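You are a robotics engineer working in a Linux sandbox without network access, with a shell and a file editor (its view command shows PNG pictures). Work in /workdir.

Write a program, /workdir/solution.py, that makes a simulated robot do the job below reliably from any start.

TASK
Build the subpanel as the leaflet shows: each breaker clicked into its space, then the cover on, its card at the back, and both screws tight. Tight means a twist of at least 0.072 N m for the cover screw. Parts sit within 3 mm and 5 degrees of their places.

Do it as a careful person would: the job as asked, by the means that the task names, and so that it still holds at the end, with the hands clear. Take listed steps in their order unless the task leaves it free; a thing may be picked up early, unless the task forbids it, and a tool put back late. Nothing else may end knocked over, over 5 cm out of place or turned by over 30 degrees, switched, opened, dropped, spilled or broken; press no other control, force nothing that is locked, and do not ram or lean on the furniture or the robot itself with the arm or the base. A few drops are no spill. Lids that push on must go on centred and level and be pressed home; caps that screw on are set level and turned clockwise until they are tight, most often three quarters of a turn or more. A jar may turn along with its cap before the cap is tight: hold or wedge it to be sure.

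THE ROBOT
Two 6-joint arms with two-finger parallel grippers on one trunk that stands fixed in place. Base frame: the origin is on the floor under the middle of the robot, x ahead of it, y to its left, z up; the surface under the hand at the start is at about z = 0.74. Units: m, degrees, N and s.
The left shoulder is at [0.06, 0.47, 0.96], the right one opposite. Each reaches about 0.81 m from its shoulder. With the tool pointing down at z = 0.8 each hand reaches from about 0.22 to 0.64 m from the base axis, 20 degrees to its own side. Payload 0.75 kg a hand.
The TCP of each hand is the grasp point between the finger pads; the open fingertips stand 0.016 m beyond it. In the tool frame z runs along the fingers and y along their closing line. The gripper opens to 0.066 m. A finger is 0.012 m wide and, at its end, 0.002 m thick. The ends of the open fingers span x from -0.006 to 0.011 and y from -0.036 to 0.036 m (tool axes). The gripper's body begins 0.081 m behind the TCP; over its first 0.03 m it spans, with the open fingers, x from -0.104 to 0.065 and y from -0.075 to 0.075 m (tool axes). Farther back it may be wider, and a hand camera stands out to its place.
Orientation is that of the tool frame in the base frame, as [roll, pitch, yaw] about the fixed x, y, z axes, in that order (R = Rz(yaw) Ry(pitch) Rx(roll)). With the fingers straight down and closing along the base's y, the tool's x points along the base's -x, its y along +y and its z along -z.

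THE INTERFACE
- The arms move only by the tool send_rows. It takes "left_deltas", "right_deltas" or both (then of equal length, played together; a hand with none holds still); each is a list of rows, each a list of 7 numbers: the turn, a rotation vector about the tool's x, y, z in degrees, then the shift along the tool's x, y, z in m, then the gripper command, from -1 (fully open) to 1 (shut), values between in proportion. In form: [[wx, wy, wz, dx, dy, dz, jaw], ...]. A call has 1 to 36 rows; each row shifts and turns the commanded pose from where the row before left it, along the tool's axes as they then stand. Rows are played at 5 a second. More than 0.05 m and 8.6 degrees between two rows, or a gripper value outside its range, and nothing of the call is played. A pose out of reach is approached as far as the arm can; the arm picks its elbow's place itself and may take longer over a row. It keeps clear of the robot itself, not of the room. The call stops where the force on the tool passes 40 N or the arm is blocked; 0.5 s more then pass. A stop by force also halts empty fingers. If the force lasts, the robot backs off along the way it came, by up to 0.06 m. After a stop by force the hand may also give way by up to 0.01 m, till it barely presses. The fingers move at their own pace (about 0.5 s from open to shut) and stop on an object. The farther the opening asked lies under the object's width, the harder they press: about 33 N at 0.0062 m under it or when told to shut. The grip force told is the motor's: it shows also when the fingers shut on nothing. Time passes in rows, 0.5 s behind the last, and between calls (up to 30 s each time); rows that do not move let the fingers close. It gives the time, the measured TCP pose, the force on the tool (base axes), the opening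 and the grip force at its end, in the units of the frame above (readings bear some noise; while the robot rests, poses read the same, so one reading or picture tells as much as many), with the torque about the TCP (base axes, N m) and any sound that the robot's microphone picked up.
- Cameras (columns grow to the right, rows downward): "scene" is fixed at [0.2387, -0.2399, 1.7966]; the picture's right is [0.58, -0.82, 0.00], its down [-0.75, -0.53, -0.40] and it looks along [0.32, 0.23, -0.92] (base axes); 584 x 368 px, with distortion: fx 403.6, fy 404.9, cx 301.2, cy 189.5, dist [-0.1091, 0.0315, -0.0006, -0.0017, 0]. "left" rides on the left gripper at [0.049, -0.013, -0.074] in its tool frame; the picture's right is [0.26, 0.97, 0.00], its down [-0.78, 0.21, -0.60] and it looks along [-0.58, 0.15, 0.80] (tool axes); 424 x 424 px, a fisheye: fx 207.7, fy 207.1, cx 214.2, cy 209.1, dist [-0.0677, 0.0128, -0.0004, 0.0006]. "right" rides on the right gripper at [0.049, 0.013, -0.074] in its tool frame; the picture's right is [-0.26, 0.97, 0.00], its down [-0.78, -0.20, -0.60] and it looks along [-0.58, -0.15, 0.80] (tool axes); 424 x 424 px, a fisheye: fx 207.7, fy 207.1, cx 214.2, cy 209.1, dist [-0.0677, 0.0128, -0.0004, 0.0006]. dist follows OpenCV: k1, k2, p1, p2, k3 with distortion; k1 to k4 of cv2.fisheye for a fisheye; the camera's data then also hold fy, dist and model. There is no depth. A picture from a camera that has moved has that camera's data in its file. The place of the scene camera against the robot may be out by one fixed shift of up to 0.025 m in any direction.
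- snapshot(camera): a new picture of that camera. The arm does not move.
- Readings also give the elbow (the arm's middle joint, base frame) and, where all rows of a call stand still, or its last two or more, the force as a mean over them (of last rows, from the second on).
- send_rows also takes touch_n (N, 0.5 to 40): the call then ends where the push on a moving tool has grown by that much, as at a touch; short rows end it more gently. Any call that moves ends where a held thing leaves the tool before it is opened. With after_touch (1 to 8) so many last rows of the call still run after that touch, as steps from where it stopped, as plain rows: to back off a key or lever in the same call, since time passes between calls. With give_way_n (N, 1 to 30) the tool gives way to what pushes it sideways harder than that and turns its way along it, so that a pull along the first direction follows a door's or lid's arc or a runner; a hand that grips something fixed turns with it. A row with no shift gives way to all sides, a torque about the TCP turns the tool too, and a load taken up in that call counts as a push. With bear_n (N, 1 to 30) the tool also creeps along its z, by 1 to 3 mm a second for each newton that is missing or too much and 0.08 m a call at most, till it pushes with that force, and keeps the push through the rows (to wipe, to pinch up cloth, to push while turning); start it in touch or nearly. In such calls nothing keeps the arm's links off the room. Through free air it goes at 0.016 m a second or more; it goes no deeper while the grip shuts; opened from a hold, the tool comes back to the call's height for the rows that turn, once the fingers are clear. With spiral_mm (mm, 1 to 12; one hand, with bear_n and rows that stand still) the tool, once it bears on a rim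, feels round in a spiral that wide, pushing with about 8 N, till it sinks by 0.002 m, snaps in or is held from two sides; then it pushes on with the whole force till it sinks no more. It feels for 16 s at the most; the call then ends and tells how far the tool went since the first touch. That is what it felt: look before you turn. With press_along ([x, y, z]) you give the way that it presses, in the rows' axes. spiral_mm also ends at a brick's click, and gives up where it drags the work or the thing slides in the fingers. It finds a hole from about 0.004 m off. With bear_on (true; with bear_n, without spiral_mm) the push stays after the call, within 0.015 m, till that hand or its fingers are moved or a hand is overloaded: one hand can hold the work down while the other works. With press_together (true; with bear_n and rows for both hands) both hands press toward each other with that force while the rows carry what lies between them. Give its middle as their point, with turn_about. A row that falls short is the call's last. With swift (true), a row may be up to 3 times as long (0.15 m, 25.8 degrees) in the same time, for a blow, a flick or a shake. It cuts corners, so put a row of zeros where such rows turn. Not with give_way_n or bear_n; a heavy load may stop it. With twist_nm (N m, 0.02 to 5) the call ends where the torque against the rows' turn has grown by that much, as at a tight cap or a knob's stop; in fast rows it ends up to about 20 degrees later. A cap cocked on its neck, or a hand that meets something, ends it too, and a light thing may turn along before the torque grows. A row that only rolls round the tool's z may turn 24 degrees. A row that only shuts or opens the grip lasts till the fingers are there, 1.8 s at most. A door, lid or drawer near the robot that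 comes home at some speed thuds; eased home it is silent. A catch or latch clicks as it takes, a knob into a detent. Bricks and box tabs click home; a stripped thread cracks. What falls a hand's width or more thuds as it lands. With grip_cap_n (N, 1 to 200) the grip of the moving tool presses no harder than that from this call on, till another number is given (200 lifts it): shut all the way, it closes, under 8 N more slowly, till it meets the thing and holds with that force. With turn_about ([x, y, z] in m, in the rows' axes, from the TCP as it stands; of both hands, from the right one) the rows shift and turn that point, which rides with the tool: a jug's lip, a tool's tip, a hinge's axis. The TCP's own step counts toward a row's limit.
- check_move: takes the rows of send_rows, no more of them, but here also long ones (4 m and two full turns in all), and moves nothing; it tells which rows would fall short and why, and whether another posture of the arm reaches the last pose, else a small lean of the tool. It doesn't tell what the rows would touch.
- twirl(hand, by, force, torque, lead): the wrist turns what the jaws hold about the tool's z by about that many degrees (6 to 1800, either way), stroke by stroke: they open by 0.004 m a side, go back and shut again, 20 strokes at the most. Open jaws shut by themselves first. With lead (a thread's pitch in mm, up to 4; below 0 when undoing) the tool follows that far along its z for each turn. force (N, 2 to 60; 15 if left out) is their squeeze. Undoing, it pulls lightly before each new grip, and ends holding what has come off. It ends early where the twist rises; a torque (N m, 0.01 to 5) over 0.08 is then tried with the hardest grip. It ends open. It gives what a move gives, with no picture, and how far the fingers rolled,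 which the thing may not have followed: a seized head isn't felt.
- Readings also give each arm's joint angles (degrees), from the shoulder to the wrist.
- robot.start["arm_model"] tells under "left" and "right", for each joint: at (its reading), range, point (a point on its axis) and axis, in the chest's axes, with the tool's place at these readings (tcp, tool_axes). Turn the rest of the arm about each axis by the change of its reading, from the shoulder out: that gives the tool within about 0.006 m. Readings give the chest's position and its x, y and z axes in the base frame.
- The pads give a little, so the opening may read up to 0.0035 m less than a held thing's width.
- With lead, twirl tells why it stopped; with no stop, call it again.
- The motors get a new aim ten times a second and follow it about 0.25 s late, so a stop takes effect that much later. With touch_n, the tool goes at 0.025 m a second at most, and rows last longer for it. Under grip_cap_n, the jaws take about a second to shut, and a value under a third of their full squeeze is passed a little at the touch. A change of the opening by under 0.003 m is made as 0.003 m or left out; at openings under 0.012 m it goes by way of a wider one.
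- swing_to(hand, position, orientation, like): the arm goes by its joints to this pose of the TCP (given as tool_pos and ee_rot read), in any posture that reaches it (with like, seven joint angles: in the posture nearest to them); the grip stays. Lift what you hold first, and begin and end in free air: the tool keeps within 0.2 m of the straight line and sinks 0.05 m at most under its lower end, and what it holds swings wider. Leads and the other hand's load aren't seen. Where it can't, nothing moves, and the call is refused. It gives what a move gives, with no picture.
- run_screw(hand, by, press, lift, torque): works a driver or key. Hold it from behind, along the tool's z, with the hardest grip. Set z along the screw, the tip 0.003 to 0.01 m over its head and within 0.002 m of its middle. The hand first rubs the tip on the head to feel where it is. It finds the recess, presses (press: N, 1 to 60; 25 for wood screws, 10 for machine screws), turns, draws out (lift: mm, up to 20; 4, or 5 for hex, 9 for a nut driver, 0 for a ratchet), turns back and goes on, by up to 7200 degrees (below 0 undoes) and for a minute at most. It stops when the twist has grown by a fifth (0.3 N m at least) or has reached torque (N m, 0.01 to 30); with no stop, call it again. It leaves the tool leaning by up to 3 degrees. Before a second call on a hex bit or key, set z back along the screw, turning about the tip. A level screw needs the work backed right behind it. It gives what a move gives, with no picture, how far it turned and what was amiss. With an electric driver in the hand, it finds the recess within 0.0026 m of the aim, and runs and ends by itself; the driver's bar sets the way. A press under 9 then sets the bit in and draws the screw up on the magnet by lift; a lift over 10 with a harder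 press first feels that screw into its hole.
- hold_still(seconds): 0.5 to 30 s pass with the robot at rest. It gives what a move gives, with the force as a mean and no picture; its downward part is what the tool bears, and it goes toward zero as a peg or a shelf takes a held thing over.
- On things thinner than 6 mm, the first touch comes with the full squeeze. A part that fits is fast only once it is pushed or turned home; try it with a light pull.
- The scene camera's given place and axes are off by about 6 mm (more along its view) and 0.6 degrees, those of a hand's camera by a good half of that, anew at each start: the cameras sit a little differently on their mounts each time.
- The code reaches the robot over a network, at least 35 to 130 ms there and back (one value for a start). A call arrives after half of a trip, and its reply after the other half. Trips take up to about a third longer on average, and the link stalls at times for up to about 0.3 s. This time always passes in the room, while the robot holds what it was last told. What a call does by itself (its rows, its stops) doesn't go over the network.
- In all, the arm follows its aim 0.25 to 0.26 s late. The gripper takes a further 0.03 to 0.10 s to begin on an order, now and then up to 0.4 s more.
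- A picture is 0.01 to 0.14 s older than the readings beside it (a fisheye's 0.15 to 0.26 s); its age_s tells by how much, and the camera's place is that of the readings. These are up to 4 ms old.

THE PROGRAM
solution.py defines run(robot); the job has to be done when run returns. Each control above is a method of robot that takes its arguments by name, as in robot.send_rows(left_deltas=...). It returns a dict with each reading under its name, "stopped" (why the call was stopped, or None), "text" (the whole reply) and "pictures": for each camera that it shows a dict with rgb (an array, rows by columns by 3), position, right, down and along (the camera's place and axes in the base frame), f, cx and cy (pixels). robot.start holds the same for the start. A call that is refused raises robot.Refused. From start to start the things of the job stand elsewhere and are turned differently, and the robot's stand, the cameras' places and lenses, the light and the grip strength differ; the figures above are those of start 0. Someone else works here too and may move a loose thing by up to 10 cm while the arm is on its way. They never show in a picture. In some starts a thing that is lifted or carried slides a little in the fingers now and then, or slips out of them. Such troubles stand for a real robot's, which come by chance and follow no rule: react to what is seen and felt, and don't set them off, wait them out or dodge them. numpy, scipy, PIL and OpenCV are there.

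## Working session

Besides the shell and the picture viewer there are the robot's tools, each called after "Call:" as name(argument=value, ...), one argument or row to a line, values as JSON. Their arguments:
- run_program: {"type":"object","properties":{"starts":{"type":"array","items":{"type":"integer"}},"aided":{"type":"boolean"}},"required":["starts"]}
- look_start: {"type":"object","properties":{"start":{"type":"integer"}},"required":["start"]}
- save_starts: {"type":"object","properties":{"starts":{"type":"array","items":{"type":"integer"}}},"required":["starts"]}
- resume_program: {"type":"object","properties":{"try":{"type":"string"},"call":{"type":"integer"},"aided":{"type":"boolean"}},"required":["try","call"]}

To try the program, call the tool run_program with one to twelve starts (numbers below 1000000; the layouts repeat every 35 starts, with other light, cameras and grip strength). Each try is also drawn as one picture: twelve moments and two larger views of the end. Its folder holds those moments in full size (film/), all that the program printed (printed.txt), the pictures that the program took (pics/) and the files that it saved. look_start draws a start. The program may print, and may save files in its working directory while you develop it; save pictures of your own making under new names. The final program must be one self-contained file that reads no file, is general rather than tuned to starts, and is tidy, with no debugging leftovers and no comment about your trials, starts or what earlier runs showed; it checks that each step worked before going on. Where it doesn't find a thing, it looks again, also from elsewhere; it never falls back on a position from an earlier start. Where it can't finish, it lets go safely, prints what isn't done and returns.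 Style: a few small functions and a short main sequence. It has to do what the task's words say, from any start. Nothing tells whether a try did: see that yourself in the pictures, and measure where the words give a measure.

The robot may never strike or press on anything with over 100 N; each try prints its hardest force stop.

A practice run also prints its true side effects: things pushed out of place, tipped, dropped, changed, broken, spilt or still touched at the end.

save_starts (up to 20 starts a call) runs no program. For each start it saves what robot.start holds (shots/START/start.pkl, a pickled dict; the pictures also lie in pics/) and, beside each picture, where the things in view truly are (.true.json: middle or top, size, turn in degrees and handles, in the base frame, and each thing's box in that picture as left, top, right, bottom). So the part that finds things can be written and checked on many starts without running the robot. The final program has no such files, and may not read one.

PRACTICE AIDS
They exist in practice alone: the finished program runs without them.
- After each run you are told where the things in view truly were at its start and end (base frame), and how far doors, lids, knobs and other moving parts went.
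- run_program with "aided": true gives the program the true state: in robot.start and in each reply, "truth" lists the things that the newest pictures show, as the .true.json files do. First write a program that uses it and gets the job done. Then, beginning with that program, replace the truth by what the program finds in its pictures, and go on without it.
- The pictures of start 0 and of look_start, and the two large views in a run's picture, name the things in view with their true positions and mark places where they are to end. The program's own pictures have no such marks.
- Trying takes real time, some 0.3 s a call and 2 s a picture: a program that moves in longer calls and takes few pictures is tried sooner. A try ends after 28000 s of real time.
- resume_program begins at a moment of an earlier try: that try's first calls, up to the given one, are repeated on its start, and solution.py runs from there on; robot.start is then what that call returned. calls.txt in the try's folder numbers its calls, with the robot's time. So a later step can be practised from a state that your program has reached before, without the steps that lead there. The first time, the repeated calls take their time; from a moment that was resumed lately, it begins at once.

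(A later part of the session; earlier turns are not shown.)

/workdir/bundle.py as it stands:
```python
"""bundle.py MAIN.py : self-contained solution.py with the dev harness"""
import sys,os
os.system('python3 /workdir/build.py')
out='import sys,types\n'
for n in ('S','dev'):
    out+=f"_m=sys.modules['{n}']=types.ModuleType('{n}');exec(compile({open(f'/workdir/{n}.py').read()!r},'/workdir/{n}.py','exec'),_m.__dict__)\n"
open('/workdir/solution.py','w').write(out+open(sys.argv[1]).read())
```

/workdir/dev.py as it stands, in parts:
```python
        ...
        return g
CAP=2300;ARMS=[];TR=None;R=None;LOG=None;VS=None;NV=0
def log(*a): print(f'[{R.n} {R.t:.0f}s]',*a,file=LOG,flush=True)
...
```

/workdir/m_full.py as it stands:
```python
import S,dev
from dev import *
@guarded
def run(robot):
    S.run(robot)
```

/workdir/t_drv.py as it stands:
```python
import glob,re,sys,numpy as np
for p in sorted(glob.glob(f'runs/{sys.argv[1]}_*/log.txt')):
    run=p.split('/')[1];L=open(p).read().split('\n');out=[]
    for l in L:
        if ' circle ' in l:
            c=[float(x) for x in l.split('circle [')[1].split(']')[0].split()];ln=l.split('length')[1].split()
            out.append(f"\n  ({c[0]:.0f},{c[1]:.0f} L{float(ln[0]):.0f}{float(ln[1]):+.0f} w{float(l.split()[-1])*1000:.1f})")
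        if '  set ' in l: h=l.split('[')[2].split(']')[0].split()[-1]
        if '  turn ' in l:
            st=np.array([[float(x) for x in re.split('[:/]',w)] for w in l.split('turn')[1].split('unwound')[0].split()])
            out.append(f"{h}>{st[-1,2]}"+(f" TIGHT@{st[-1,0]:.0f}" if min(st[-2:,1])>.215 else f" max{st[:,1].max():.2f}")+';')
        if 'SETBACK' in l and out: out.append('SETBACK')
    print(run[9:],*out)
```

```bash
cd /workdir && cat src/a_geom.py src/c_calib.py src/e_fit.py
```

```text
import collections
import contextlib
import copy
import functools
import itertools

import cv2
import numpy as np
from scipy.spatial import ConvexHull
from scipy.spatial.transform import Rotation

inv, norm = np.linalg.inv, np.linalg.norm
X, Y, Z = np.eye(3)
BENCH = 0.74
HANDS = ("left", "right")


# ---------------------------------------------------------------- frames

def rot(axis, degrees):
    x, y, z = axis
    c, s = np.cos(np.radians(degrees)), np.sin(np.radians(degrees))
    cross = np.array([[0, -z, y], [z, 0, -x], [-y, x, 0]])
    return np.eye(3) + s * cross + (1 - c) * cross @ cross


def turn(vector):
    """The rotation for a rotation vector in degrees."""
    angle = norm(vector)
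    return rot(np.asarray(vector) / angle, angle) if angle > 1e-9 else np.eye(3)


def rotvec(R):
    return Rotation.from_matrix(R[:3, :3]).as_rotvec(degrees=True)


def frame(R=np.eye(3), p=(0, 0, 0)):
    M = np.eye(4)
    M[:3, :3], M[:3, 3] = R, p
    return M


def shift(x, y, z):
    return frame(p=(x, y, z))


def apply(M, points):
    return np.asarray(points) @ M[:3, :3].T + M[:3, 3]


def unit(v):
    return v / norm(v, axis=-1, keepdims=True)


def wrap(degrees):
    return (degrees + 180) % 360 - 180


def heading(v):
    return np.degrees(np.arctan2(v[1], v[0]))


def gap(A, B):
    """Shift (m) and turn (degrees) that take frame A to frame B, in base axes."""
    return np.r_[B[:3, 3] - A[:3, 3], rotvec(B[:3, :3] @ A[:3, :3].T)]


def lifted(M, height):
    return shift(0, 0, height) @ M


def levelled(M, height):
    return frame(rot(Z, heading(M[:3, 0])), [*M[:2, 3], height])


def nudged(M, step):
    return frame(turn(step[3:]) @ M[:3, :3], M[:3, 3] + step[:3])


# ---------------------------------------------------------------- arm kinematics

SHOULDER = {"left": np.array([0.06, 0.47, 0.96]), "right": np.array([0.06, -0.47, 0.96])}
UPPER, FORE, WRIST = np.array([0.0595, 0, 0.3]), 0.3, 0.1997
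DOWN = np.diag([-1.0, 1.0, -1.0])


def links(hand, q):
    """Elbow, wrist and tool frame for six joint angles."""
    R = rot(Z, q[0]) @ rot(Y, q[1])
    elbow = SHOULDER[hand] + R @ UPPER
    R = R @ rot(Y, q[2])
    wrist = elbow + FORE * R[:, 2]
    R = R @ rot(Z, q[3]) @ rot(Y, q[4]) @ rot(Z, q[5])
    return elbow, wrist, frame(R, wrist + WRIST * R[:, 2])


def forward(hand, q):
    return links(hand, q)[2]


def stretch(hand, M):
    return norm(M[:3, 3] - WRIST * M[:3, 2] - SHOULDER[hand])


def inverse(hand, M):
    """Joint angles for a tool frame, elbow up and wrist bent downward."""
    w = M[:3, 3] - WRIST * M[:3, 2] - SHOULDER[hand]
    upper, offset = norm(UPPER), np.arctan2(UPPER[0], UPPER[2])
    bend = np.arccos(np.clip((w @ w - upper ** 2 - FORE ** 2) / (2 * upper * FORE), -1, 1))
    lift = np.arctan2(norm(w[:2]), w[2]) - np.arctan2(FORE * np.sin(bend), upper + FORE * np.cos(bend))
    q = np.array([heading(w), np.degrees(lift - offset), np.degrees(bend + offset)])
    R = (rot(Z, q[0]) @ rot(Y, q[1] + q[2])).T @ M[:3, :3]
    return np.r_[q, heading(R[:, 2]), np.degrees(np.arccos(np.clip(R[2, 2], -1, 1))),
                 heading([-R[2, 0], R[2, 1]])]


def pointing(hand, p, lean=0, side=0, roll=0):
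    """A tool frame at p that points down, leaning away from the shoulder and sideways."""
    away = heading(np.asarray(p) - SHOULDER[hand])
    return frame(rot(Z, away) @ rot(Y, -lean) @ rot(X, side) @ DOWN @ rot(Z, roll), p)


# ---------------------------------------------------------------- pictures

class View:
    """A hand camera's picture with the camera's frame (x right, y down, z along the view)."""

    def __init__(self, picture, hand, q, opening):
        self.rgb, self.hand, self.q, self.opening = picture["rgb"], hand, q, opening
        self.focal = np.array([picture["f"], picture["fy"]])
        self.centre = np.array([picture["cx"], picture["cy"]])
        self.dist = picture["dist"]
        self.camera = self.tool = None

    def tones(self):
        """The picture's tones, balanced so that its wood looks as usual."""
        wood = self.rgb[wooden(self.rgb)]
        usual = wood[wood.sum(1) >= np.median(wood.sum(1))] if len(wood) > 2000 else [PAINTS["wood"]]
        return tone(self.rgb * (PAINTS["wood"] / np.median(usual, axis=0)))

    def clear(self):
        """Where the picture shows the room and not the hand."""
        rays = self.rays(np.stack(np.meshgrid(*[np.arange(1.5, n, 4) for n in self.rgb.shape[1::-1]]), -1))
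        clear = trace(self, rays.reshape(-1, 3), [])[1].reshape(rays.shape[:2]) != HIDDEN
        return cv2.resize(cv2.erode(clear.astype(np.uint8), np.ones((3, 3))), self.rgb.shape[1::-1])

    def metal(self):
        """How much less warm than the wood around it each pixel is, from 0 to 1."""
        rgb = cv2.GaussianBlur(self.rgb, (0, 0), 0.6).astype(np.float32)
        warmth = (rgb[..., 0] - rgb[..., 2]) / (rgb.sum(-1) + 10)
        usual = cv2.medianBlur(np.uint8(np.clip(warmth * 500, 10, 255)), 41) / 500
        return np.float32(np.clip((0.85 - warmth / usual) / 0.5, 0, 1))

    def bent(self, angle):
        k, a2 = self.dist, angle * angle
        return 1 + a2 * (k[0] + a2 * (k[1] + a2 * (k[2] + a2 * k[3])))

    def pixels(self, points):
        c = (points - self.camera[:3, 3]) @ self.camera[:3, :3]
        r = np.hypot(c[..., 0], c[..., 1]) + 1e-12
        angle = np.arctan2(r, c[..., 2])
        scale = angle * self.bent(np.minimum(angle, 1.5)) / r
        return c[..., :2] * scale[..., None] * self.focal + self.centre

    def rays(self, pixels):
        xy = (pixels - self.centre) / self.focal
        r = angle = norm(xy, axis=-1, keepdims=True) + 1e-12
        for _ in range(8):
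            angle = r / self.bent(angle)
        return np.concatenate([xy / r * np.sin(angle), np.cos(angle)], -1) @ self.camera[:3, :3].T

    def on_plane(self, pixels, height):
        d = self.rays(pixels)
        return self.camera[:3, 3] + d * (height - self.camera[2, 3]) / np.minimum(d[..., 2:], -1e-3)


def camera_frame(picture):
    axes = np.array([picture["right"], picture["down"], picture["along"]]).T
    return frame(Rotation.from_matrix(axes).as_matrix(), picture["position"])


def sample(image, pixels, method=cv2.INTER_LINEAR):
    uv = np.asarray(pixels, np.float32)
    values = cv2.remap(image, uv.reshape(-1, uv.shape[-2] if uv.ndim > 2 else 1, 2), None, method)
    return values.reshape(uv.shape[:-1] + image.shape[2:])


def grid(x0, x1, y0, y1, cell, height=BENCH):
    x, y = np.meshgrid(np.arange(x0, x1, cell), np.arange(y0, y1, cell), indexing="ij")
    return np.stack([x, y, np.full_like(x, height)], -1)


# ---------------------------------------------------------------- calibration on the bench's grain

AREA = (0.22, 0.90, -0.72, 0.62)


def wooden(rgb):
    r, g, b = np.moveaxis(cv2.GaussianBlur(rgb, (0, 0), 1.0).astype(np.float32) + 1, -1, 0)
    return (r > 1.2 * b) & (g > 1.1 * b) & (r < 1.6 * g) & (r > 35)


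def grain(view, cell):
    """The bench as this view shows it from above: fine contrast, and where that is bare wood."""
    points = grid(*AREA, cell).astype(np.float32)
    uv = view.pixels(points)
    rgb = sample(view.rgb, uv, cv2.INTER_CUBIC)
    away = points - view.camera[:3, 3]
    near = np.hypot(away[..., 0], away[..., 1]) < -1.5 * away[..., 2]
    wood = cv2.morphologyEx(wooden(rgb).astype(np.uint8), cv2.MORPH_CLOSE, np.ones((5, 5)))
    wood &= near & (norm(uv - view.centre, axis=-1) < 203)
    wood = cv2.erode(wood, np.ones((7, 7))).astype(np.float32)
    grey = np.log(rgb.sum(-1, dtype=np.float32) + 20)
    smooth = cv2.GaussianBlur(grey * wood, (0, 0), 4) / (cv2.GaussianBlur(wood, (0, 0), 4) + 1e-3)
    return (cv2.GaussianBlur(grey, (0, 0), 0.8) - smooth) * wood, wood


def matched_patches(first, second, reach, step, half=18):
    """Yields a patch's cell in the first map, its cell in the second and the match's weight."""
    edge = half + reach
    both = cv2.blur(first[1] * second[1], (2 * half, 2 * half))
    for i, j in np.argwhere(both[edge:-edge:step, edge:-edge:step] > 0.8) * step + edge:
        score = cv2.matchTemplate(second[0][i - edge:i + edge + 1, j - edge:j + edge + 1],
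                                  first[0][i - half:i + half + 1, j - half:j + half + 1],
                                  cv2.TM_CCORR_NORMED)
        a, b = np.unravel_index(score.argmax(), score.shape)
        if score[a, b] < 0.6 or min(a, b) == 0 or max(a, b) == 2 * reach:
            continue
        n = score[a - 1:a + 2, b - 1:b + 2].astype(float)
        mixed = (n[0, 2] + n[2, 0] - n[2, 2] - n[0, 0]) / 4
        bend = np.array([[2 * n[1, 1] - n[2, 1] - n[0, 1], mixed], [mixed, 2 * n[1, 1] - n[1, 2] - n[1, 0]]])
        sharp, axes = np.linalg.eigh(bend)
        if sharp[0] > 1e-4:
            fine = np.linalg.solve(bend, [n[2, 1] - n[0, 1], n[1, 2] - n[1, 0]]) / 2
            if norm(fine) < 2:
                yield (i, j), fine + (i + a - reach, j + b - reach), (axes * np.sqrt(sharp / 0.1)).T


def grain_matches(views, cell, reach, step):
    """Pairs of rays, in their cameras' axes, that meet on the bench."""
    maps = [grain(view, cell) for view in views]
    found = []
    for i, j in itertools.combinations(range(len(views)), 2):
        for a, b, weight in matched_patches(maps[i], maps[j], reach, step):
            ends = [np.array([AREA[0] + u * cell, AREA[2] + v * cell, BENCH]) for u, v in (a, b)]
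            found.append((i, j, apply(inv(views[i].camera), ends[0]), apply(inv(views[j].camera), ends[1]),
                          weight / cell))
    return [np.array(column) for column in zip(*found)]


def bench_hits(cameras, rays):
    """Where rays meet the bench, and how that moves with a camera's shift and turn."""
    d = np.einsum("nij,nj->ni", cameras[:, :3, :3], rays)
    v = d * ((BENCH - cameras[:, 2, 3]) / d[:, 2])[:, None]
    slide = np.eye(3) - d[:, :, None] / d[:, 2, None, None] * Z
    swing = np.radians(np.cross(np.eye(3), v[:, None, :]).transpose(0, 2, 1))
    return (cameras[:, :3, 3] + v)[:, :2], np.concatenate([slide, slide @ swing], 2)[:, :2]


def posed(view, mount, error):
    """Sets a view's frames from six joint offsets and the mount's shift and turn."""
    view.tool = forward(view.hand, view.q + error[:6])
    view.camera = view.tool @ nudged(mount, error[6:])
    return view.camera


def fit_errors(views, mounts, errors, matches, spread):
    """Refines both arms' errors; each view may also stray a little on its own."""
    first, second, rays1, rays2, weight = matches
    count = 24 + 6 * len(views)
    expected = np.r_[np.tile([3.0] * 6 + [0.003] * 3 + [0.4] * 3, 2),
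                     np.tile([0.0003] * 3 + [0.08] * 3, len(views))]
    x = np.r_[errors["left"], errors["right"], np.zeros(count - 24)]
    for tolerance in spread * np.array([10, 7, 5, 3, 2, 1.5, 1, 1, 1]):
        cameras, chain = [], np.zeros((len(views), 6, count))
        for n, view in enumerate(views):
            at = 12 * HANDS.index(view.hand)
            camera = posed(view, mounts[view.hand], x[at:at + 12])
            for k, step in enumerate(np.eye(12) * 1e-4):
                chain[n, :, at + k] = gap(camera, posed(view, mounts[view.hand], x[at:at + 12] + step)) * 1e4
            chain[n, :, 24 + 6 * n:30 + 6 * n] = np.eye(6)
            cameras.append(nudged(camera, x[24 + 6 * n:30 + 6 * n]))
        cameras = np.array(cameras)
        (p1, move1), (p2, move2) = bench_hits(cameras[first], rays1), bench_hits(cameras[second], rays2)
        miss = np.einsum("nij,nj->ni", weight, p1 - p2)
        trust = 1 / (1 + (miss ** 2).sum(1) / tolerance ** 2) / tolerance
        J = (weight @ (move1 @ chain[first] - move2 @ chain[second]) * trust[:, None, None]).reshape(-1, count)
        x -= np.linalg.solve(J.T @ J + np.diag(expected ** -2.0),
                             J.T @ (miss * trust[:, None]).ravel() + x / expected ** 2)
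    errors.update(left=x[:12], right=x[12:24])
    agreeing = norm(miss, axis=1) < 2 * spread
    return np.bincount(np.r_[first[agreeing], second[agreeing]], minlength=len(views))


def calibrate(views, mounts, errors):
    """Finds the joint offsets and camera mounts; returns each view's count of agreeing matches."""
    for cell, reach, step, spread in ((0.002, 24, 16, 1), (0.002, 8, 16, 0.5), (0.00125, 4, 24, 0.4)):
        for view in views:
            posed(view, mounts[view.hand], errors[view.hand])
        support = fit_errors(views, mounts, errors, grain_matches(views, cell, reach, step), spread)
    for view in views:
        posed(view, mounts[view.hand], errors[view.hand])
    return support



# ---------------------------------------------------------------- fitting shapes to pictures

TONE = np.array([[1 / 3, 1 / 3, 1 / 3], [2, 0, -2], [-1, 2, -1]], np.float32).T
ON_BENCH = np.array([0.02, 0.02, 0.0004, 0.3, 0.3, 20])
LYING = np.array([0.003, 0.003, 1e-5, 0.01, 0.01, 10])
IN_HAND = np.array([0.004, 0.0008, 0.004, 1, 8, 1])


def tone(rgb):
    """Log brightness and two log colour contrasts."""
    return np.log(np.asarray(rgb, np.float32) + 20) @ TONE


TONES = tone(list(PAINTS.values()) + [(0, 0, 0)])


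def trace(view, rays, things):
    """Depth, paint and owner (-1: the bench) of what these rays of a view should meet."""
    eye = view.camera[:3, 3]
    depth = (BENCH - eye[2]) / np.minimum(rays[:, 2], -1e-3)
    x, y, _ = (eye + rays * depth[:, None]).T
    paint = np.where((x > 0.18) & (x < 1.1) & (y > -0.85) & (y < 0.75), PAINT["wood"], HIDDEN)
    owner = np.full(len(rays), -1)
    for number, thing in enumerate(things + [Thing("hand", fingers(round(view.opening * 1000)), view.tool)]):
        near = np.flatnonzero(norm(np.cross(rays, thing.middle - eye), axis=1) < thing.solid.radius)
        if len(near):
            t, hit = thing.solid.cast(apply(inv(thing.pose), eye), rays[near] @ thing.pose[:3, :3])
            first = t < depth[near]
            depth[near[first]], paint[near[first]], owner[near[first]] = t[first], hit[first], number
    paint[(rays @ view.camera[:3, 2] < 0.53) | (rays @ view.tool[:3, 2] < 0.25)] = HIDDEN
    return depth, paint, owner


def outline(thing, view, others):
    """The thing's edge points where the paint changes in this view: points, normals in the picture, contrasts."""
    points, tangents = apply(thing.pose, thing.solid.points), thing.solid.tangents @ thing.pose[:3, :3].T
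    away = points - view.camera[:3, 3]
    across = np.cross(unit(away), tangents)
    (d1, p1, o1), (d2, p2, o2) = (trace(view, unit(away + s * unit(across)), [thing] + others) for s in (1e-4, -1e-4))
    keep = (p1 != p2) & (np.maximum(p1, p2) < HIDDEN) & (abs(np.minimum(d1, d2) - norm(away, axis=1)) < 0.002)
    keep &= ((o1 == 0) | (o2 == 0)) & (norm(across, axis=1) > 0.3) & ~(np.isin(p1, MURKY) & np.isin(p2, MURKY))
    uv = view.pixels(points[keep])
    along = unit(view.pixels(points[keep] + 1e-4 * tangents[keep]) - uv)
    side = view.pixels(points[keep] + 1e-4 * across[keep]) - uv
    return points[keep], unit(side - along * (side * along).sum(1, keepdims=True)), (TONES[p1] - TONES[p2])[keep]


def edge_strength(view, uv, normals, contrasts, offsets):
    """How much of the expected contrast shows at each offset along each normal."""
    steps = np.arange(offsets[0] - 3, offsets[-1] + 3.1, 0.5)
    profile = sample(view.tones, uv[:, None] + steps[:, None] * normals[:, None])
    profile = np.einsum("nkc,nc->nk", profile, contrasts) / ((contrasts ** 2).sum(1, keepdims=True) + 0.05)
    kernel = (steps[:, None] - offsets) * np.exp(-(steps[:, None] - offsets) ** 2 / 2)
    return np.clip(profile @ (2.6 * kernel / abs(kernel).sum(0)), 0, 1.5)


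def refine(thing, views, others=(), loose=ON_BENCH, about=None, reach=(10, 4, 3)):
    """Moves a thing's pose till its edges lie on those in the views; gives the share of them that was found."""
    about = shift(*thing.middle) if about is None else about
    start, x, found = inv(about) @ thing.pose, np.zeros(6), np.zeros(1)
    others = [other for other in others if other is not thing]
    for pixels in reach:
        offsets, strength, J = np.arange(-pixels, pixels + 0.1, 0.5), [], []
        for view in views:
            points, normals, contrasts = outline(thing, view, others)
            if len(points) > 3:
                uv, own = view.pixels(points), apply(inv(thing.pose), points)
                strength.append(edge_strength(view, uv, normals, contrasts, offsets))
                moved = [view.pixels(apply(about @ nudged(np.eye(4), x + d) @ start, own)) for d in np.eye(6) * 1e-4]
                J.append(((moved - uv) * normals).sum(2).T * 1e4)
        if not J:
            return 0.0
        strength, J, dx = np.vstack(strength) ** 2, np.vstack(J), np.zeros(6)
        for width in np.geomspace(pixels / 2, 1, 14):
            belief = strength * np.exp(-((offsets - (J @ dx)[:, None]) / width) ** 2 / 2)
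            found = belief.sum(1) / (belief.sum(1) + 0.4)
            weighted = J.T * found * min(1, 60 / len(J)) / width ** 2 * 4
            dx = np.linalg.solve(weighted @ J + np.diag(loose ** -2.0),
                                 weighted @ (belief @ offsets / (belief.sum(1) + 1e-9)) - x / loose ** 2)
        x = x + dx
        thing.pose = about @ nudged(np.eye(4), x) @ start
    return found.mean()
```

```bash
cd /workdir && sed -i 's/^CAP=2300/CAP=3000/' dev.py && python3 bundle.py m_full.py && python3 -c "import solution"
```

```text
(no output)
```

Call:
run_program(
  starts=[152,153,154,155,156,157,158,159,160,161,162,163],
)

```text
start 152: the program ran to its end; ended at 2581 s after 1250 calls; force stops 1, the hardest at 40 N; side effects: none; picture: runs/054_start152/film.png
truly, at the start (base frame, m): panel cover middle [0.628, 0.336, 0.756], turned 170.0 degrees; double breaker middle [0.649, -0.295, 0.765], turned 90.0 degrees; single breaker middle [0.397, 0.133, 0.782], turned -120.0 degrees; single breaker middle [0.298, -0.157, 0.752], turned -137.0 degrees; single breaker middle [0.28, 0.065, 0.752], turned 170.0 degrees; single breaker middle [0.46, -0.329, 0.752], turned -121.0 degrees; single breaker middle [0.604, 0.173, 0.782], turned 103.0 degrees; single breaker middle [0.412, -0.486, 0.752], turned -144.0 degrees; panel screwdriver middle [0.414, -0.086, 0.755], turned -103.0 degrees; subpanel box middle [0.57, -0.05, 0.777], turned -90.0 degrees
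truly, at the end (base frame, m): panel cover middle [0.315, -0.177, 0.821], turned -93.0 degrees; double breaker middle [0.32, -0.101, 0.794], turned -93.0 degrees; single breaker middle [0.312, -0.266, 0.794], turned -93.0 degrees; single breaker middle [0.317, -0.165, 0.794], turned -93.0 degrees; single breaker middle [0.316, -0.19, 0.794], turned -93.0 degrees; single breaker middle [0.314, -0.216, 0.794], turned -93.0 degrees; single breaker middle [0.313, -0.241, 0.794], turned -93.0 degrees; single breaker middle [0.318, -0.139, 0.794], turned -93.0 degrees; cover screw middle [0.311, -0.299, 0.809], turned -19.0 degrees; panel screwdriver middle [0.267, -0.573, 0.755], turned 134.0 degrees; cover screw holder middle [0.6, -0.38, 0.749], turned -90.0 degrees; subpanel box middle [0.316, -0.177, 0.777], turned -93.0 degrees
calls 1250 t 2581 cpu 54

start 153: the program ran to its end; ended at 4720 s after 2302 calls; force stops 0; side effects: none; picture: runs/054_start153/film.png
truly, at the start (base frame, m): panel cover middle [0.683, 0.28, 0.756], turned -159.0 degrees; double breaker middle [0.61, -0.247, 0.765], turned -83.0 degrees; single breaker middle [0.41, 0.102, 0.782], turned -75.0 degrees; single breaker middle [0.344, -0.206, 0.752], turned -84.0 degrees; single breaker middle [0.329, 0.193, 0.752], turned -109.0 degrees; single breaker middle [0.417, -0.342, 0.752], turned -80.0 degrees; single breaker middle [0.455, 0.244, 0.752], turned 60.0 degrees; single breaker middle [0.495, -0.521, 0.752], turned 103.0 degrees; cover screw middle [0.495, -0.347, 0.743], turned -70.0 degrees; panel screwdriver middle [0.441, -0.097, 0.755], turned -81.0 degrees; subpanel box middle [0.57, -0.05, 0.777], turned -90.0 degrees
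truly, at the end (base frame, m): panel cover middle [0.32, -0.174, 0.821], turned -94.0 degrees; double breaker middle [0.325, -0.097, 0.794], turned -94.0 degrees; single breaker middle [0.322, -0.135, 0.794], turned -94.0 degrees; single breaker middle [0.321, -0.161, 0.794], turned -94.0 degrees; single breaker middle [0.319, -0.186, 0.794], turned -94.0 degrees; single breaker middle [0.317, -0.211, 0.794], turned -94.0 degrees; single breaker middle [0.316, -0.237, 0.794], turned -94.0 degrees; single breaker middle [0.314, -0.262, 0.794], turned -94.0 degrees; cover screw middle [0.312, -0.295, 0.812], turned -134.0 degrees; panel screwdriver middle [0.28, -0.571, 0.755], turned 135.0 degrees; cover screw holder middle [0.6, -0.38, 0.749], turned -90.0 degrees; subpanel box middle [0.32, -0.173, 0.777], turned -94.0 degrees
not done: the screws, putting the screwdriver down
calls 2302 t 4720 cpu 338

start 154: the program ran to its end; ended at 4472 s after 2003 calls; force stops 0; side effects: none; picture: runs/054_start154/film.png
truly, at the start (base frame, m): panel cover middle [0.728, 0.271, 0.756], turned 120.0 degrees; double breaker middle [0.613, -0.309, 0.765], turned -10.0 degrees; single breaker middle [0.524, 0.134, 0.752], turned 161.0 degrees; single breaker middle [0.424, -0.26, 0.752], turned -22.0 degrees; single breaker middle [0.388, 0.065, 0.782], turned -51.0 degrees; single breaker middle [0.463, -0.37, 0.752], turned -173.0 degrees; single breaker middle [0.499, 0.286, 0.752], turned -89.0 degrees; single breaker middle [0.381, -0.515, 0.752], turned 98.0 degrees; cover screw middle [0.571, -0.392, 0.743], turned -75.0 degrees; panel screwdriver middle [0.433, -0.091, 0.755], turned -58.0 degrees; subpanel box middle [0.62,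 -0.1, 0.777], turned -90.0 degrees
truly, at the end (base frame, m): panel cover middle [0.314, -0.173, 0.821], turned -93.0 degrees; double breaker middle [0.319, -0.098, 0.794], turned -93.0 degrees; single breaker middle [0.31, -0.262, 0.794], turned -94.0 degrees; single breaker middle [0.316, -0.161, 0.794], turned -94.0 degrees; single breaker middle [0.314, -0.186, 0.794], turned -94.0 degrees; single breaker middle [0.313, -0.212, 0.794], turned -94.0 degrees; single breaker middle [0.311, -0.237, 0.794], turned -94.0 degrees; single breaker middle [0.317, -0.136, 0.794], turned -94.0 degrees; cover screw middle [0.308, -0.296, 0.809], turned -115.0 degrees; cover screw middle [0.322, -0.052, 0.809], turned 20.0 degrees; panel screwdriver middle [0.262, -0.576, 0.755], turned 120.0 degrees; cover screw holder middle [0.65, -0.43, 0.749], turned -90.0 degrees; subpanel box middle [0.315, -0.174, 0.777], turned -93.0 degrees
calls 2003 t 4472 cpu 78

start 155: the program ran to its end; ended at 2300 s after 1134 calls; force stops 0; side effects: none; picture: runs/054_start155/film.png
truly, at the start (base frame, m): panel cover middle [0.69, 0.241, 0.756], turned -93.0 degrees; double breaker middle [0.644, -0.302, 0.765], turned 178.0 degrees; single breaker middle [0.314, -0.004, 0.752], turned -120.0 degrees; single breaker middle [0.391, -0.237, 0.782], turned -83.0 degrees; single breaker middle [0.518, 0.129, 0.752], turned -44.0 degrees; single breaker middle [0.416, -0.336, 0.782], turned -102.0 degrees; single breaker middle [0.387, 0.159, 0.752], turned 44.0 degrees; single breaker middle [0.459, -0.487, 0.752], turned -64.0 degrees; cover screw middle [0.663, -0.476, 0.743], turned 88.0 degrees; panel screwdriver middle [0.408, -0.1, 0.755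], turned -91.0 degrees; subpanel box middle [0.57, -0.1, 0.777], turned -90.0 degrees
truly, at the end (base frame, m): panel cover middle [0.316, -0.172, 0.821], turned -93.0 degrees; double breaker middle [0.321, -0.096, 0.794], turned -93.0 degrees; single breaker middle [0.315, -0.21, 0.794], turned -93.0 degrees; single breaker middle [0.318, -0.159, 0.794], turned -93.0 degrees; single breaker middle [0.317, -0.185, 0.794], turned -93.0 degrees; single breaker middle [0.319, -0.134, 0.794], turned -93.0 degrees; single breaker middle [0.314, -0.236, 0.794], turned -93.0 degrees; single breaker middle [0.313, -0.261, 0.794], turned -93.0 degrees; cover screw middle [0.311, -0.294, 0.809], turned -158.0 degrees; panel screwdriver middle [0.285, -0.571, 0.755], turned 137.0 degrees; cover screw holder middle [0.6, -0.43, 0.749], turned -90.0 degrees; subpanel box middle [0.317, -0.172, 0.777], turned -93.0 degrees
calls 1134 t 2300 cpu 53

start 156: the program ran to its end; ended at 3340 s after 1594 calls; force stops 1, the hardest at 40 N; side effects: none; picture: runs/054_start156/film.png
truly, at the start (base frame, m): panel cover middle [0.684, 0.424, 0.756], turned -114.0 degrees; double breaker middle [0.665, -0.193, 0.765], turned -1.0 degrees; single breaker middle [0.439, 0.285, 0.782], turned -88.0 degrees; single breaker middle [0.385, -0.124, 0.782], turned -73.0 degrees; single breaker middle [0.324, 0.193, 0.752], turned -52.0 degrees; single breaker middle [0.518, -0.194, 0.752], turned -101.0 degrees; single breaker middle [0.435, 0.427, 0.752], turned 30.0 degrees; single breaker middle [0.437, -0.346, 0.752], turned 107.0 degrees
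truly, at the end (base frame, m): panel cover middle [0.324, -0.18, 0.821], turned -85.0 degrees; double breaker middle [0.317, -0.104, 0.794], turned -85.0 degrees; single breaker middle [0.333, -0.269, 0.794], turned -85.0 degrees; single breaker middle [0.323, -0.168, 0.794], turned -85.0 degrees; single breaker middle [0.326, -0.193, 0.794], turned -85.0 degrees; single breaker middle [0.321, -0.142, 0.794], turned -85.0 degrees; single breaker middle [0.331, -0.244, 0.794], turned -85.0 degrees; single breaker middle [0.328, -0.218, 0.794], turned -85.0 degrees; cover screw middle [0.336, -0.302, 0.809], turned 129.0 degrees; cover screw middle [0.313, -0.059, 0.809], turned -85.0 degrees; panel screwdriver middle [0.251, -0.496, 0.755], turned 119.0 degrees; subpanel box middle [0.325, -0.18, 0.777], turned -85.0 degrees
calls 1594 t 3340 cpu 95

start 157: the program ran to its end; ended at 2582 s after 1222 calls; force stops 1, the hardest at 40 N; side effects: none; picture: runs/054_start157/film.png
truly, at the start (base frame, m): panel cover middle [0.715, 0.246, 0.756], turned -11.0 degrees; double breaker middle [0.651, -0.267, 0.765], turned -111.0 degrees; single breaker middle [0.296, 0.061, 0.752], turned -169.0 degrees; single breaker middle [0.346, -0.12, 0.752], turned -60.0 degrees; single breaker middle [0.513, 0.195, 0.752], turned -178.0 degrees; single breaker middle [0.412, -0.333, 0.752], turned 154.0 degrees; single breaker middle [0.475, 0.301, 0.752], turned -103.0 degrees; single breaker middle [0.329, -0.465, 0.752], turned 167.0 degrees; cover screw middle [0.504, -0.368, 0.743], turned -67.0 degrees; panel screwdriver middle [0.435, -0.123, 0.755], turned -92.0 degrees; subpanel box middle [0.57, -0.05, 0.777], turned -90.0 degrees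; cover screw holder middle [0.6, -0.38, 0.749], turned -90.0 degrees
truly, at the end (base frame, m): panel cover middle [0.32, -0.175, 0.821], turned -92.0 degrees; double breaker middle [0.323, -0.098, 0.794], turned -92.0 degrees; single breaker middle [0.322, -0.136, 0.794], turned -92.0 degrees; single breaker middle [0.321, -0.161, 0.794], turned -92.0 degrees; single breaker middle [0.32, -0.187, 0.794], turned -92.0 degrees; single breaker middle [0.317, -0.263, 0.794], turned -92.0 degrees; single breaker middle [0.318, -0.238, 0.794], turned -92.0 degrees; single breaker middle [0.319, -0.212, 0.794], turned -92.0 degrees; cover screw middle [0.316, -0.296, 0.809], turned -82.0 degrees; panel screwdriver middle [0.272, -0.571, 0.755], turned 136.0 degrees; cover screw holder middle [0.6, -0.38, 0.749], turned -90.0 degrees; subpanel box middle [0.32, -0.174, 0.777], turned -92.0 degrees
calls 1222 t 2582 cpu 69

start 158: the program ran to its end; ended at 2969 s after 1411 calls; force stops 0; side effects: none; picture: runs/054_start158/film.png
truly, at the start (base frame, m): panel cover middle [0.627, 0.263, 0.756], turned -85.0 degrees; double breaker middle [0.671, -0.255, 0.765], turned -29.0 degrees; single breaker middle [0.343, 0.077, 0.752], turned -37.0 degrees; single breaker middle [0.533, -0.252, 0.752], turned -17.0 degrees; single breaker middle [0.403, 0.198, 0.782], turned -113.0 degrees; single breaker middle [0.43, -0.266, 0.752], turned 84.0 degrees; single breaker middle [0.381, 0.306, 0.752], turned -23.0 degrees; single breaker middle [0.465, -0.429, 0.752], turned -18.0 degrees; cover screw middle [0.605, -0.517, 0.743], turned -38.0 degrees; panel screwdriver middle [0.455, -0.038, 0.755], turned -90.0 degrees; subpanel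 box middle [0.57, -0.05, 0.777], turned -90.0 degrees
truly, at the end (base frame, m): panel cover middle [0.319, -0.17, 0.821], turned -92.0 degrees; double breaker middle [0.322, -0.094, 0.794], turned -93.0 degrees; single breaker middle [0.315, -0.259, 0.794], turned -92.0 degrees; single breaker middle [0.319, -0.157, 0.794], turned -93.0 degrees; single breaker middle [0.318, -0.183, 0.794], turned -93.0 degrees; single breaker middle [0.32, -0.132, 0.794], turned -93.0 degrees; single breaker middle [0.316, -0.233, 0.794], turned -92.0 degrees; single breaker middle [0.317, -0.208, 0.794], turned -93.0 degrees; cover screw middle [0.313, -0.292, 0.809], turned -105.0 degrees; panel screwdriver middle [0.269, -0.568, 0.755], turned 89.0 degrees; cover screw holder middle [0.6, -0.38, 0.749], turned -90.0 degrees; subpanel box middle [0.318, -0.17, 0.777], turned -92.0 degrees
calls 1411 t 2969 cpu 71

start 159: the program ran to its end; ended at 2316 s after 1107 calls; force stops 0; side effects: none; picture: runs/054_start159/film.png
truly, at the start (base frame, m): panel cover middle [0.613, 0.196, 0.756], turned -65.0 degrees; double breaker middle [0.662, -0.371, 0.765], turned 144.0 degrees; single breaker middle [0.349, -0.021, 0.752], turned -89.0 degrees; single breaker middle [0.46, -0.342, 0.752], turned -92.0 degrees; single breaker middle [0.384, 0.082, 0.752], turned 115.0 degrees; single breaker middle [0.492, -0.416, 0.782], turned -90.0 degrees; single breaker middle [0.386, 0.217, 0.752], turned 179.0 degrees; single breaker middle [0.479, -0.529, 0.752], turned -151.0 degrees; cover screw middle [0.622, -0.48, 0.76], turned -121.0 degrees; panel screwdriver middle [0.435, -0.147, 0.755], turned -89.0 degrees; subpanel box middle [0.57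, -0.15, 0.777], turned -90.0 degrees
truly, at the end (base frame, m): panel cover middle [0.306, -0.178, 0.821], turned -93.0 degrees; double breaker middle [0.312, -0.101, 0.794], turned -93.0 degrees; single breaker middle [0.305, -0.215, 0.794], turned -93.0 degrees; single breaker middle [0.308, -0.164, 0.794], turned -93.0 degrees; single breaker middle [0.307, -0.19, 0.794], turned -93.0 degrees; single breaker middle [0.31, -0.139, 0.794], turned -93.0 degrees; single breaker middle [0.304, -0.24, 0.794], turned -93.0 degrees; single breaker middle [0.303, -0.266, 0.794], turned -93.0 degrees; cover screw middle [0.301, -0.299, 0.809], turned 102.0 degrees; panel screwdriver middle [0.275, -0.573, 0.755], turned 134.0 degrees; cover screw holder middle [0.611, -0.498, 0.749], turned -121.0 degrees; subpanel box middle [0.307, -0.177, 0.777], turned -93.0 degrees
calls 1107 t 2316 cpu 51

start 160: the program ran to its end; ended at 6110 s after 3000 calls; force stops 1, the hardest at 40 N; side effects: none; picture: runs/054_start160/film.png
truly, at the start (base frame, m): panel cover middle [0.647, 0.319, 0.756], turned -92.0 degrees; double breaker middle [0.662, -0.231, 0.765], turned -180.0 degrees; single breaker middle [0.415, 0.198, 0.752], turned -105.0 degrees; single breaker middle [0.469, -0.204, 0.752], turned 144.0 degrees; single breaker middle [0.499, 0.324, 0.752], turned -160.0 degrees; single breaker middle [0.419, -0.282, 0.782], turned -100.0 degrees; single breaker middle [0.381, 0.388, 0.752], turned 109.0 degrees; single breaker middle [0.533, -0.324, 0.752], turned -4.0 degrees; panel screwdriver middle [0.424, -0.025, 0.755], turned -77.0 degrees; subpanel box middle [0.57, 0.0, 0.777], turned -90.0 degrees; cover screw holder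 middle [0.6, -0.33, 0.749], turned -90.0 degrees
truly, at the end (base frame, m): panel cover middle [0.332, -0.171, 0.821], turned -82.0 degrees; double breaker middle [0.322, -0.097, 0.794], turned -83.0 degrees; single breaker middle [0.344, -0.261, 0.794], turned -82.0 degrees; single breaker middle [0.33, -0.16, 0.794], turned -83.0 degrees; single breaker middle [0.334, -0.185, 0.794], turned -83.0 degrees; single breaker middle [0.327, -0.135, 0.794], turned -83.0 degrees; single breaker middle [0.34, -0.235, 0.794], turned -82.0 degrees; single breaker middle [0.337, -0.21, 0.794], turned -83.0 degrees; cover screw middle [0.348, -0.293, 0.812], turned -130.0 degrees; electrical tape roll middle [0.89, 0.45, 0.75], turned -90.0 degrees; panel screwdriver middle [0.306, -0.562, 0.755], turned -119.0 degrees; cover screw holder middle [0.6, -0.33, 0.749], turned -90.0 degrees; subpanel box middle [0.332, -0.172, 0.777], turned -82.0 degrees
EXC RuntimeError('call cap')
calls 3001 t 6110 cpu 346

start 161: the program ran to its end; ended at 5639 s after 2644 calls; force stops 2, the hardest at 42 N; side effects: none; picture: runs/054_start161/film.png
truly, at the start (base frame, m): panel cover middle [0.684, 0.367, 0.756], turned -3.0 degrees; double breaker middle [0.688, -0.289, 0.765], turned 31.0 degrees; single breaker middle [0.538, 0.173, 0.752], turned -148.0 degrees; single breaker middle [0.564, -0.252, 0.752], turned -77.0 degrees; single breaker middle [0.387, 0.145, 0.752], turned -156.0 degrees; single breaker middle [0.381, -0.313, 0.752], turned -153.0 degrees; single breaker middle [0.377, 0.392, 0.752], turned 0.0 degrees; single breaker middle [0.443, -0.482, 0.752], turned 154.0 degrees; cover screw middle [0.552, -0.365, 0.76], turned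 -82.0 degrees; panel screwdriver middle [0.399, -0.047, 0.755], turned -92.0 degrees; subpanel box middle [0.57, -0.05, 0.777], turned -90.0 degrees; cover screw holder middle [0.555, -0.385, 0.749], turned -82.0 degrees
truly, at the end (base frame, m): panel cover middle [0.337, -0.175, 0.821], turned -82.0 degrees; double breaker middle [0.326, -0.098, 0.794], turned -82.0 degrees; single breaker middle [0.349, -0.262, 0.793], turned -82.0 degrees; single breaker middle [0.335, -0.161, 0.794], turned -82.0 degrees; single breaker middle [0.338, -0.186, 0.794], turned -82.0 degrees; single breaker middle [0.331, -0.136, 0.794], turned -82.0 degrees; single breaker middle [0.345, -0.237, 0.794], turned -82.0 degrees; single breaker middle [0.342, -0.212, 0.794], turned -82.0 degrees; cover screw middle [0.32, -0.053, 0.809], turned -165.0 degrees; cover screw middle [0.353, -0.295, 0.809], turned -174.0 degrees; panel screwdriver middle [0.46, -0.501, 0.755], turned 178.0 degrees; cover screw holder middle [0.43, -0.391, 0.749], turned -146.0 degrees; subpanel box middle [0.337, -0.174, 0.777], turned -82.0 degrees
calls 2644 t 5639 cpu 242

start 162: the program ran to its end; ended at 3816 s after 1886 calls; force stops 1, the hardest at 40 N; side effects: none; picture: runs/054_start162/film.png
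truly, at the start (base frame, m): panel cover middle [0.681, 0.33, 0.756], turned -110.0 degrees; double breaker middle [0.659, -0.247, 0.765], turned 96.0 degrees; single breaker middle [0.347, 0.043, 0.752], turned 115.0 degrees; single breaker middle [0.372, -0.252, 0.752], turned -26.0 degrees; single breaker middle [0.374, 0.236, 0.752], turned -140.0 degrees; single breaker middle [0.495, -0.272, 0.752], turned -11.0 degrees; single breaker middle [0.466, 0.378, 0.752], turned -73.0 degrees; single breaker middle [0.37, -0.455, 0.752], turned -106.0 degrees; panel screwdriver middle [0.455, -0.039, 0.755], turned -89.0 degrees; cover screw holder middle [0.6, -0.38, 0.749], turned -90.0 degrees; subpanel box middle [0.57, -0.05, 0.777], turned -90.0 degrees
truly, at the end (base frame, m): panel cover middle [0.316, -0.172, 0.821], turned -94.0 degrees; double breaker middle [0.321, -0.096, 0.794], turned -93.0 degrees; single breaker middle [0.318, -0.134, 0.794], turned -94.0 degrees; single breaker middle [0.317, -0.16, 0.794], turned -94.0 degrees; single breaker middle [0.316, -0.185, 0.794], turned -94.0 degrees; single breaker middle [0.314, -0.211, 0.794], turned -94.0 degrees; single breaker middle [0.313, -0.236, 0.794], turned -93.0 degrees; single breaker middle [0.311, -0.261, 0.794], turned -94.0 degrees; cover screw middle [0.31, -0.294, 0.809], turned -110.0 degrees; panel screwdriver middle [0.267, -0.577, 0.748], turned 134.0 degrees; cover screw holder middle [0.6, -0.38, 0.749], turned -90.0 degrees; subpanel box middle [0.316, -0.173, 0.777], turned -93.0 degrees
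calls 1886 t 3816 cpu 138

start 163: the program ran to its end; ended at 3672 s after 1740 calls; force stops 0; side effects: none; picture: runs/054_start163/film.png
truly, at the start (base frame, m): panel cover middle [0.659, 0.343, 0.756], turned -96.0 degrees; double breaker middle [0.583, -0.253, 0.765], turned -92.0 degrees; single breaker middle [0.385, 0.15, 0.752], turned -54.0 degrees; single breaker middle [0.361, -0.207, 0.752], turned -83.0 degrees; single breaker middle [0.533, 0.16, 0.782], turned -92.0 degrees; single breaker middle [0.392, -0.286, 0.782], turned -93.0 degrees; single breaker middle [0.328, 0.299, 0.752], turned -71.0 degrees; single breaker middle [0.35, -0.449, 0.752], turned 76.0 degrees; cover screw middle [0.496, -0.351, 0.743], turned -98.0 degrees; panel screwdriver middle [0.435, -0.025, 0.755], turned -101.0 degrees; subpanel box middle [0.57, -0.05, 0.777], turned -90.0 degrees
truly, at the end (base frame, m): panel cover middle [0.315, -0.177, 0.821], turned -93.0 degrees; double breaker middle [0.32, -0.101, 0.794], turned -93.0 degrees; single breaker middle [0.311, -0.266, 0.794], turned -93.0 degrees; single breaker middle [0.316, -0.165, 0.794], turned -94.0 degrees; single breaker middle [0.315, -0.19, 0.794], turned -93.0 degrees; single breaker middle [0.318, -0.139, 0.794], turned -93.0 degrees; single breaker middle [0.312, -0.241, 0.794], turned -93.0 degrees; single breaker middle [0.314, -0.215, 0.794], turned -93.0 degrees; cover screw middle [0.309, -0.299, 0.809], turned -165.0 degrees; panel screwdriver middle [0.431, -0.502, 0.748], turned 28.0 degrees; cover screw holder middle [0.6, -0.38, 0.749], turned -90.0 degrees; subpanel box middle [0.316, -0.177, 0.777], turned -93.0 degrees
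calls 1740 t 3672 cpu 112
```

```bash
cd /workdir; for s in 152 153 154 155 156 157 158 159 160 161 162 163; do echo "== $s $(grep -h CHECKPOINT runs/054_start$s/log.txt | sed 's/\[\([0-9]*\) [0-9]*s\] CHECKPOINT \(.*\)/\2@\1/' | tr '\n' ' ')"; grep -h "SETBACK\|shoved" runs/054_start$s/log.txt | cut -c1-110; done
```

```text
== 152 0@223 1@272 2@317 3@352 4@404 5@479 6@530 7@611 in-1@720 in1@870 down@1059 8@1243 9@1248 
== 153 0@265 1@296 2@333 3@394 4@593 5@755 6@805 7@889 in-1@1239 
[414 770s] SETBACK the right arm was stopped on its way
[604 1146s] SETBACK the left arm was stopped on its way
[996 1958s] SETBACK the screw is not in the fingers
[1239 2511s] SETBACK no screw can be taken
[1328 2698s] SETBACK no screw can be taken
[1416 2878s] SETBACK no screw can be taken
[1505 3063s] SETBACK no screw can be taken
[1593 3246s] SETBACK no screw can be taken
[1681 3426s] SETBACK no screw can be taken
[1769 3607s] SETBACK no screw can be taken
[1857 3789s] SETBACK no screw can be taken
[1946 3975s] SETBACK no screw can be taken
[2035 4160s] SETBACK no screw can be taken
[2123 4342s] SETBACK no screw can be taken
[2212 4527s] SETBACK no screw can be taken
[2300 4710s] SETBACK no screw can be taken
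== 154 0@222 1@269 2@313 3@352 4@397 5@461 6@539 7@773 in-1@1002 in1@1443 down@1648 8@1996 9@2001 
[545 1026s] shoved cover [-0.0869  0.0233] [-0.9132  1.7113 -3.4628 -0.0554  0.4799  0.7467] [ 7.94 -2.53 -0.1
== 155 0@261 1@296 2@326 3@376 4@406 5@474 6@518 7@592 in-1@691 in1@836 down@1019 8@1127 9@1132 
== 156 0@392 1@419 2@445 3@507 4@667 5@715 6@888 7@971 in-1@1117 in1@1274 down@1420 8@1587 9@1592 
[181 377s] SETBACK the box is not where it was
[514 974s] SETBACK the right arm was stopped on its way
[742 1409s] SETBACK the right arm was stopped on its way
== 157 0@331 1@366 2@398 3@461 4@502 5@547 6@586 7@682 in-1@794 in1@930 down@1117 8@1214 9@1220 
[120 254s] SETBACK the red is not where it was
== 158 0@226 1@262 2@308 3@355 4@406 5@468 6@518 7@689 in-1@784 in1@937 down@1123 8@1403 9@1409 
[522 937s] SETBACK the cover is not where it was
== 159 0@238 1@265 2@315 3@348 4@397 5@447 6@495 7@551 in-1@670 in1@806 down@1002 8@1100 9@1105 
== 160 0@811 1@842 2@877 3@1072 4@1130 5@1172 6@1341 7@1398 in-1@1603 
[264 508s] SETBACK the right arm was stopped on its way
[383 753s] SETBACK something is in the right hand's way
[498 991s] SETBACK something is in the right hand's way
[625 1260s] SETBACK the right arm was stopped on its way
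[886 1762s] SETBACK the left arm was stopped on its way
[1181 2357s] SETBACK the left arm was stopped on its way
[1661 3378s] SETBACK no screw can be taken
[1819 3702s] SETBACK no screw can be taken
[1971 4019s] SETBACK no screw can be taken
[2133 4348s] SETBACK no screw can be taken
[2304 4692s] SETBACK no screw can be taken
[2466 5023s] SETBACK no screw can be taken
[2623 5347s] SETBACK no screw can be taken
[2781 5674s] SETBACK no screw can be taken
[2941 5999s] SETBACK no screw can be taken
== 161 0@597 1@645 2@687 3@733 4@778 5@837 6@901 7@979 in-1@1159 in1@2327 down@2512 8@2636 9@2642 
[177 376s] SETBACK the right arm was stopped on its way
[288 604s] SETBACK the right arm was stopped on its way
[420 882s] SETBACK the right arm was stopped on its way
[1208 2448s] SETBACK no screw can be taken
[1303 2652s] shoved screw [-0.0483 -0.0129] [ 0.2049 -0.9347  0.4644  0.1335 -0.0969 -0.0698] [ 4.97  1.14 -3.
[1397 2851s] shoved screw [-0.0483 -0.0129] [-1.6723 -1.2142 -0.1898  0.1188  0.3098 -0.6284] [ 4.87  0.79 -3.
[1491 3050s] shoved screw [-0.0483 -0.0129] [-0.5156 -0.8253 -0.0989 -0.0602 -0.0585  0.1641] [ 4.85  1.42 -3.
[1598 3278s] SETBACK something is in the right hand's way
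[1831 3778s] SETBACK the screw is not in its hole
[1961 4057s] SETBACK the screw is not in the fingers
== 162 0@854 1@895 2@925 3@988 4@1020 5@1081 6@1131 7@1278 in-1@1389 in1@1533 down@1722 8@1879 9@1884 
[155 320s] SETBACK the right arm was stopped on its way
[257 519s] SETBACK the box cannot be drawn near
[354 708s] SETBACK the box cannot be drawn near
[451 894s] SETBACK the box cannot be drawn near
[548 1080s] SETBACK the box cannot be drawn near
[701 1375s] SETBACK the right arm was stopped on its way
== 163 0@219 1@247 2@282 3@459 4@615 5@685 6@881 7@945 in-1@1089 in1@1251 down@1413 down@1621 8@1731 9@1738 
[307 564s] SETBACK the right arm was stopped on its way
[463 873s] SETBACK the red is not where it was
[709 1354s] SETBACK the right arm was stopped on its way
[1537 3201s] SETBACK the driver is not in the fingers
```

```bash
cd /workdir && export OMP_NUM_THREADS=1; python3 t_drv.py 054 | cut -c1-200 | head -90; cat t_tap.py
```

```text
152 
  (-2,-0 L170-7 w31.2) 
  (-3,-0 L163-2 w31.2) -11.7>-0.9 max0.05; 2.>-2.6 TIGHT@52; 
  (-1,-2 L160-12 w29.5) 
  (-1,-1 L148+0 w29.5) 1.2>-1.0 TIGHT@61;
153
154 
  (7,-10 L170-2 w31.3) -3.9>-0.2 max0.05; -1.6>-2.2 max0.09; 
  (22,-2 L168-2 w31.3) 
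  (2,-0 L168-3 w31.3) -7.4>-0.0 max0.04; 2.1>-1.0 TIGHT@45; 
  (3,1 L165-2 w30.4) -11.1>-0.4 max0.03; -0.9>-0.6 max0.06; 0.9>-3.9 max0.12; 
  (7,-2 L163-11 w29.8) 
  (6,-1 L152+1 w29.8) -1.2>-3.1 TIGHT@153;
155 
  (5,3 L170+1 w31.1) -0.1>-2.5 TIGHT@62; 
  (6,2 L171-1 w31.1) -0.4>-1.0 TIGHT@104;
156 
  (6,5 L170-4 w31.4) 1.5>-3.9 max0.06; 
  (-3,2 L166-2 w31.4) 3.4>-3.1 TIGHT@52; 
  (-3,1 L164+0 w31.4) 1.4>-1.1 TIGHT@81;
157 
  (7,2 L170-2 w31.3) 1.7>-1.1 TIGHT@108; 
  (5,2 L168-0 w31.3) 1.>-0.1 TIGHT@28;
158 
  (1,13 L170-5 w31.7) 3.3>-0.4 max0.07; -4.4>-4.9 max0.07; 
  (4,16 L165-1 w31.7) 2.8>-4.2 max0.08; 
  (2,18 L165-1 w31.7) 2.9>-3.6 max0.09; 
  (-6,14 L164-0 w31.5) 0.9>-0.5 TIGHT@36; 
  (-6,12 L163-0 w31.4) 1.6>-1.6 TIGHT@53;
159 
  (5,-8 L170-4 w31.5) 1.9>-2.6 TIGHT@49; 
  (7,-7 L166+0 w31.5) 1.2>-1.1 TIGHT@110;
160
161 
  (8,0 L169+9 w31.1) 
  (9,-0 L178+2 w31.1) -0.4>-0.3 TIGHT@128; 
  (8,0 L180+1 w31.1) 4.1>-3.2 TIGHT@103;
162 
  (4,-7 L170-9 w31.4) 
  (3,-6 L161+1 w31.4) 6.>-2.8 TIGHT@116; 
  (4,-4 L162+0 w31.4) 4.8>-2.1 max0.03; 
  (4,-2 L163-1 w31.4) 3.2>-1.1 TIGHT@53;
163 
  (3,-1 L170-3 w31.2) 
  (1,0 L170-5 w30.0) -6.4>0.1 max0.05; SETBACK 
  (7,0 L169+5 w31.2) 5.3>0.3 TIGHT@28; 
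  (7,2 L174+6 w31.2) 0.1>-1.5 TIGHT@103;
import glob,re,sys,numpy as np
for p in sorted(glob.glob(f'runs/{sys.argv[1]}*/log.txt')):
    run=p.split('/')[1];L=open(p).read().split('\n');side=-1
    for i,l in enumerate(L):
        if 'CHECKPOINT in-1' in l: side=1
        if 'pinched' in l: pin=l.split()[4];pv=l.split()[-1]
        if ' facing ' in l: yaw=re.search(r', (\d+)\) \[',l)[1]
        if '  feel ' in l:
            st=np.array([[float(x) for x in re.split('[,/]',w)] for w in l.split('feel')[1].split()[:-1]])
            b=st[:,3]-min(3,np.median(st[:3,3]))
            lab='f' if 'entered' not in L[i+1] else ('X' if 'None' in next(x for x in L[i:] if 'twirl' in x) else 'T')
            k=np.flatnonzero((b>1.8)&(st[:,2]<4));k0=np.argmin(abs(st[:,2]))
            c=f'contact {st[k[0],:3]} n={len(k)} across {st[k,1].min():.1f}..{st[k,1].max():.1f} along {st[k,0].min():.1f}..{st[k,0].max():.1f}' if len(k) else ''
            print(run[9:],l.split()[0],side,lab,pin,pv,yaw,'at0',st[k0,:3],'end',st[-1,:3],c)
```

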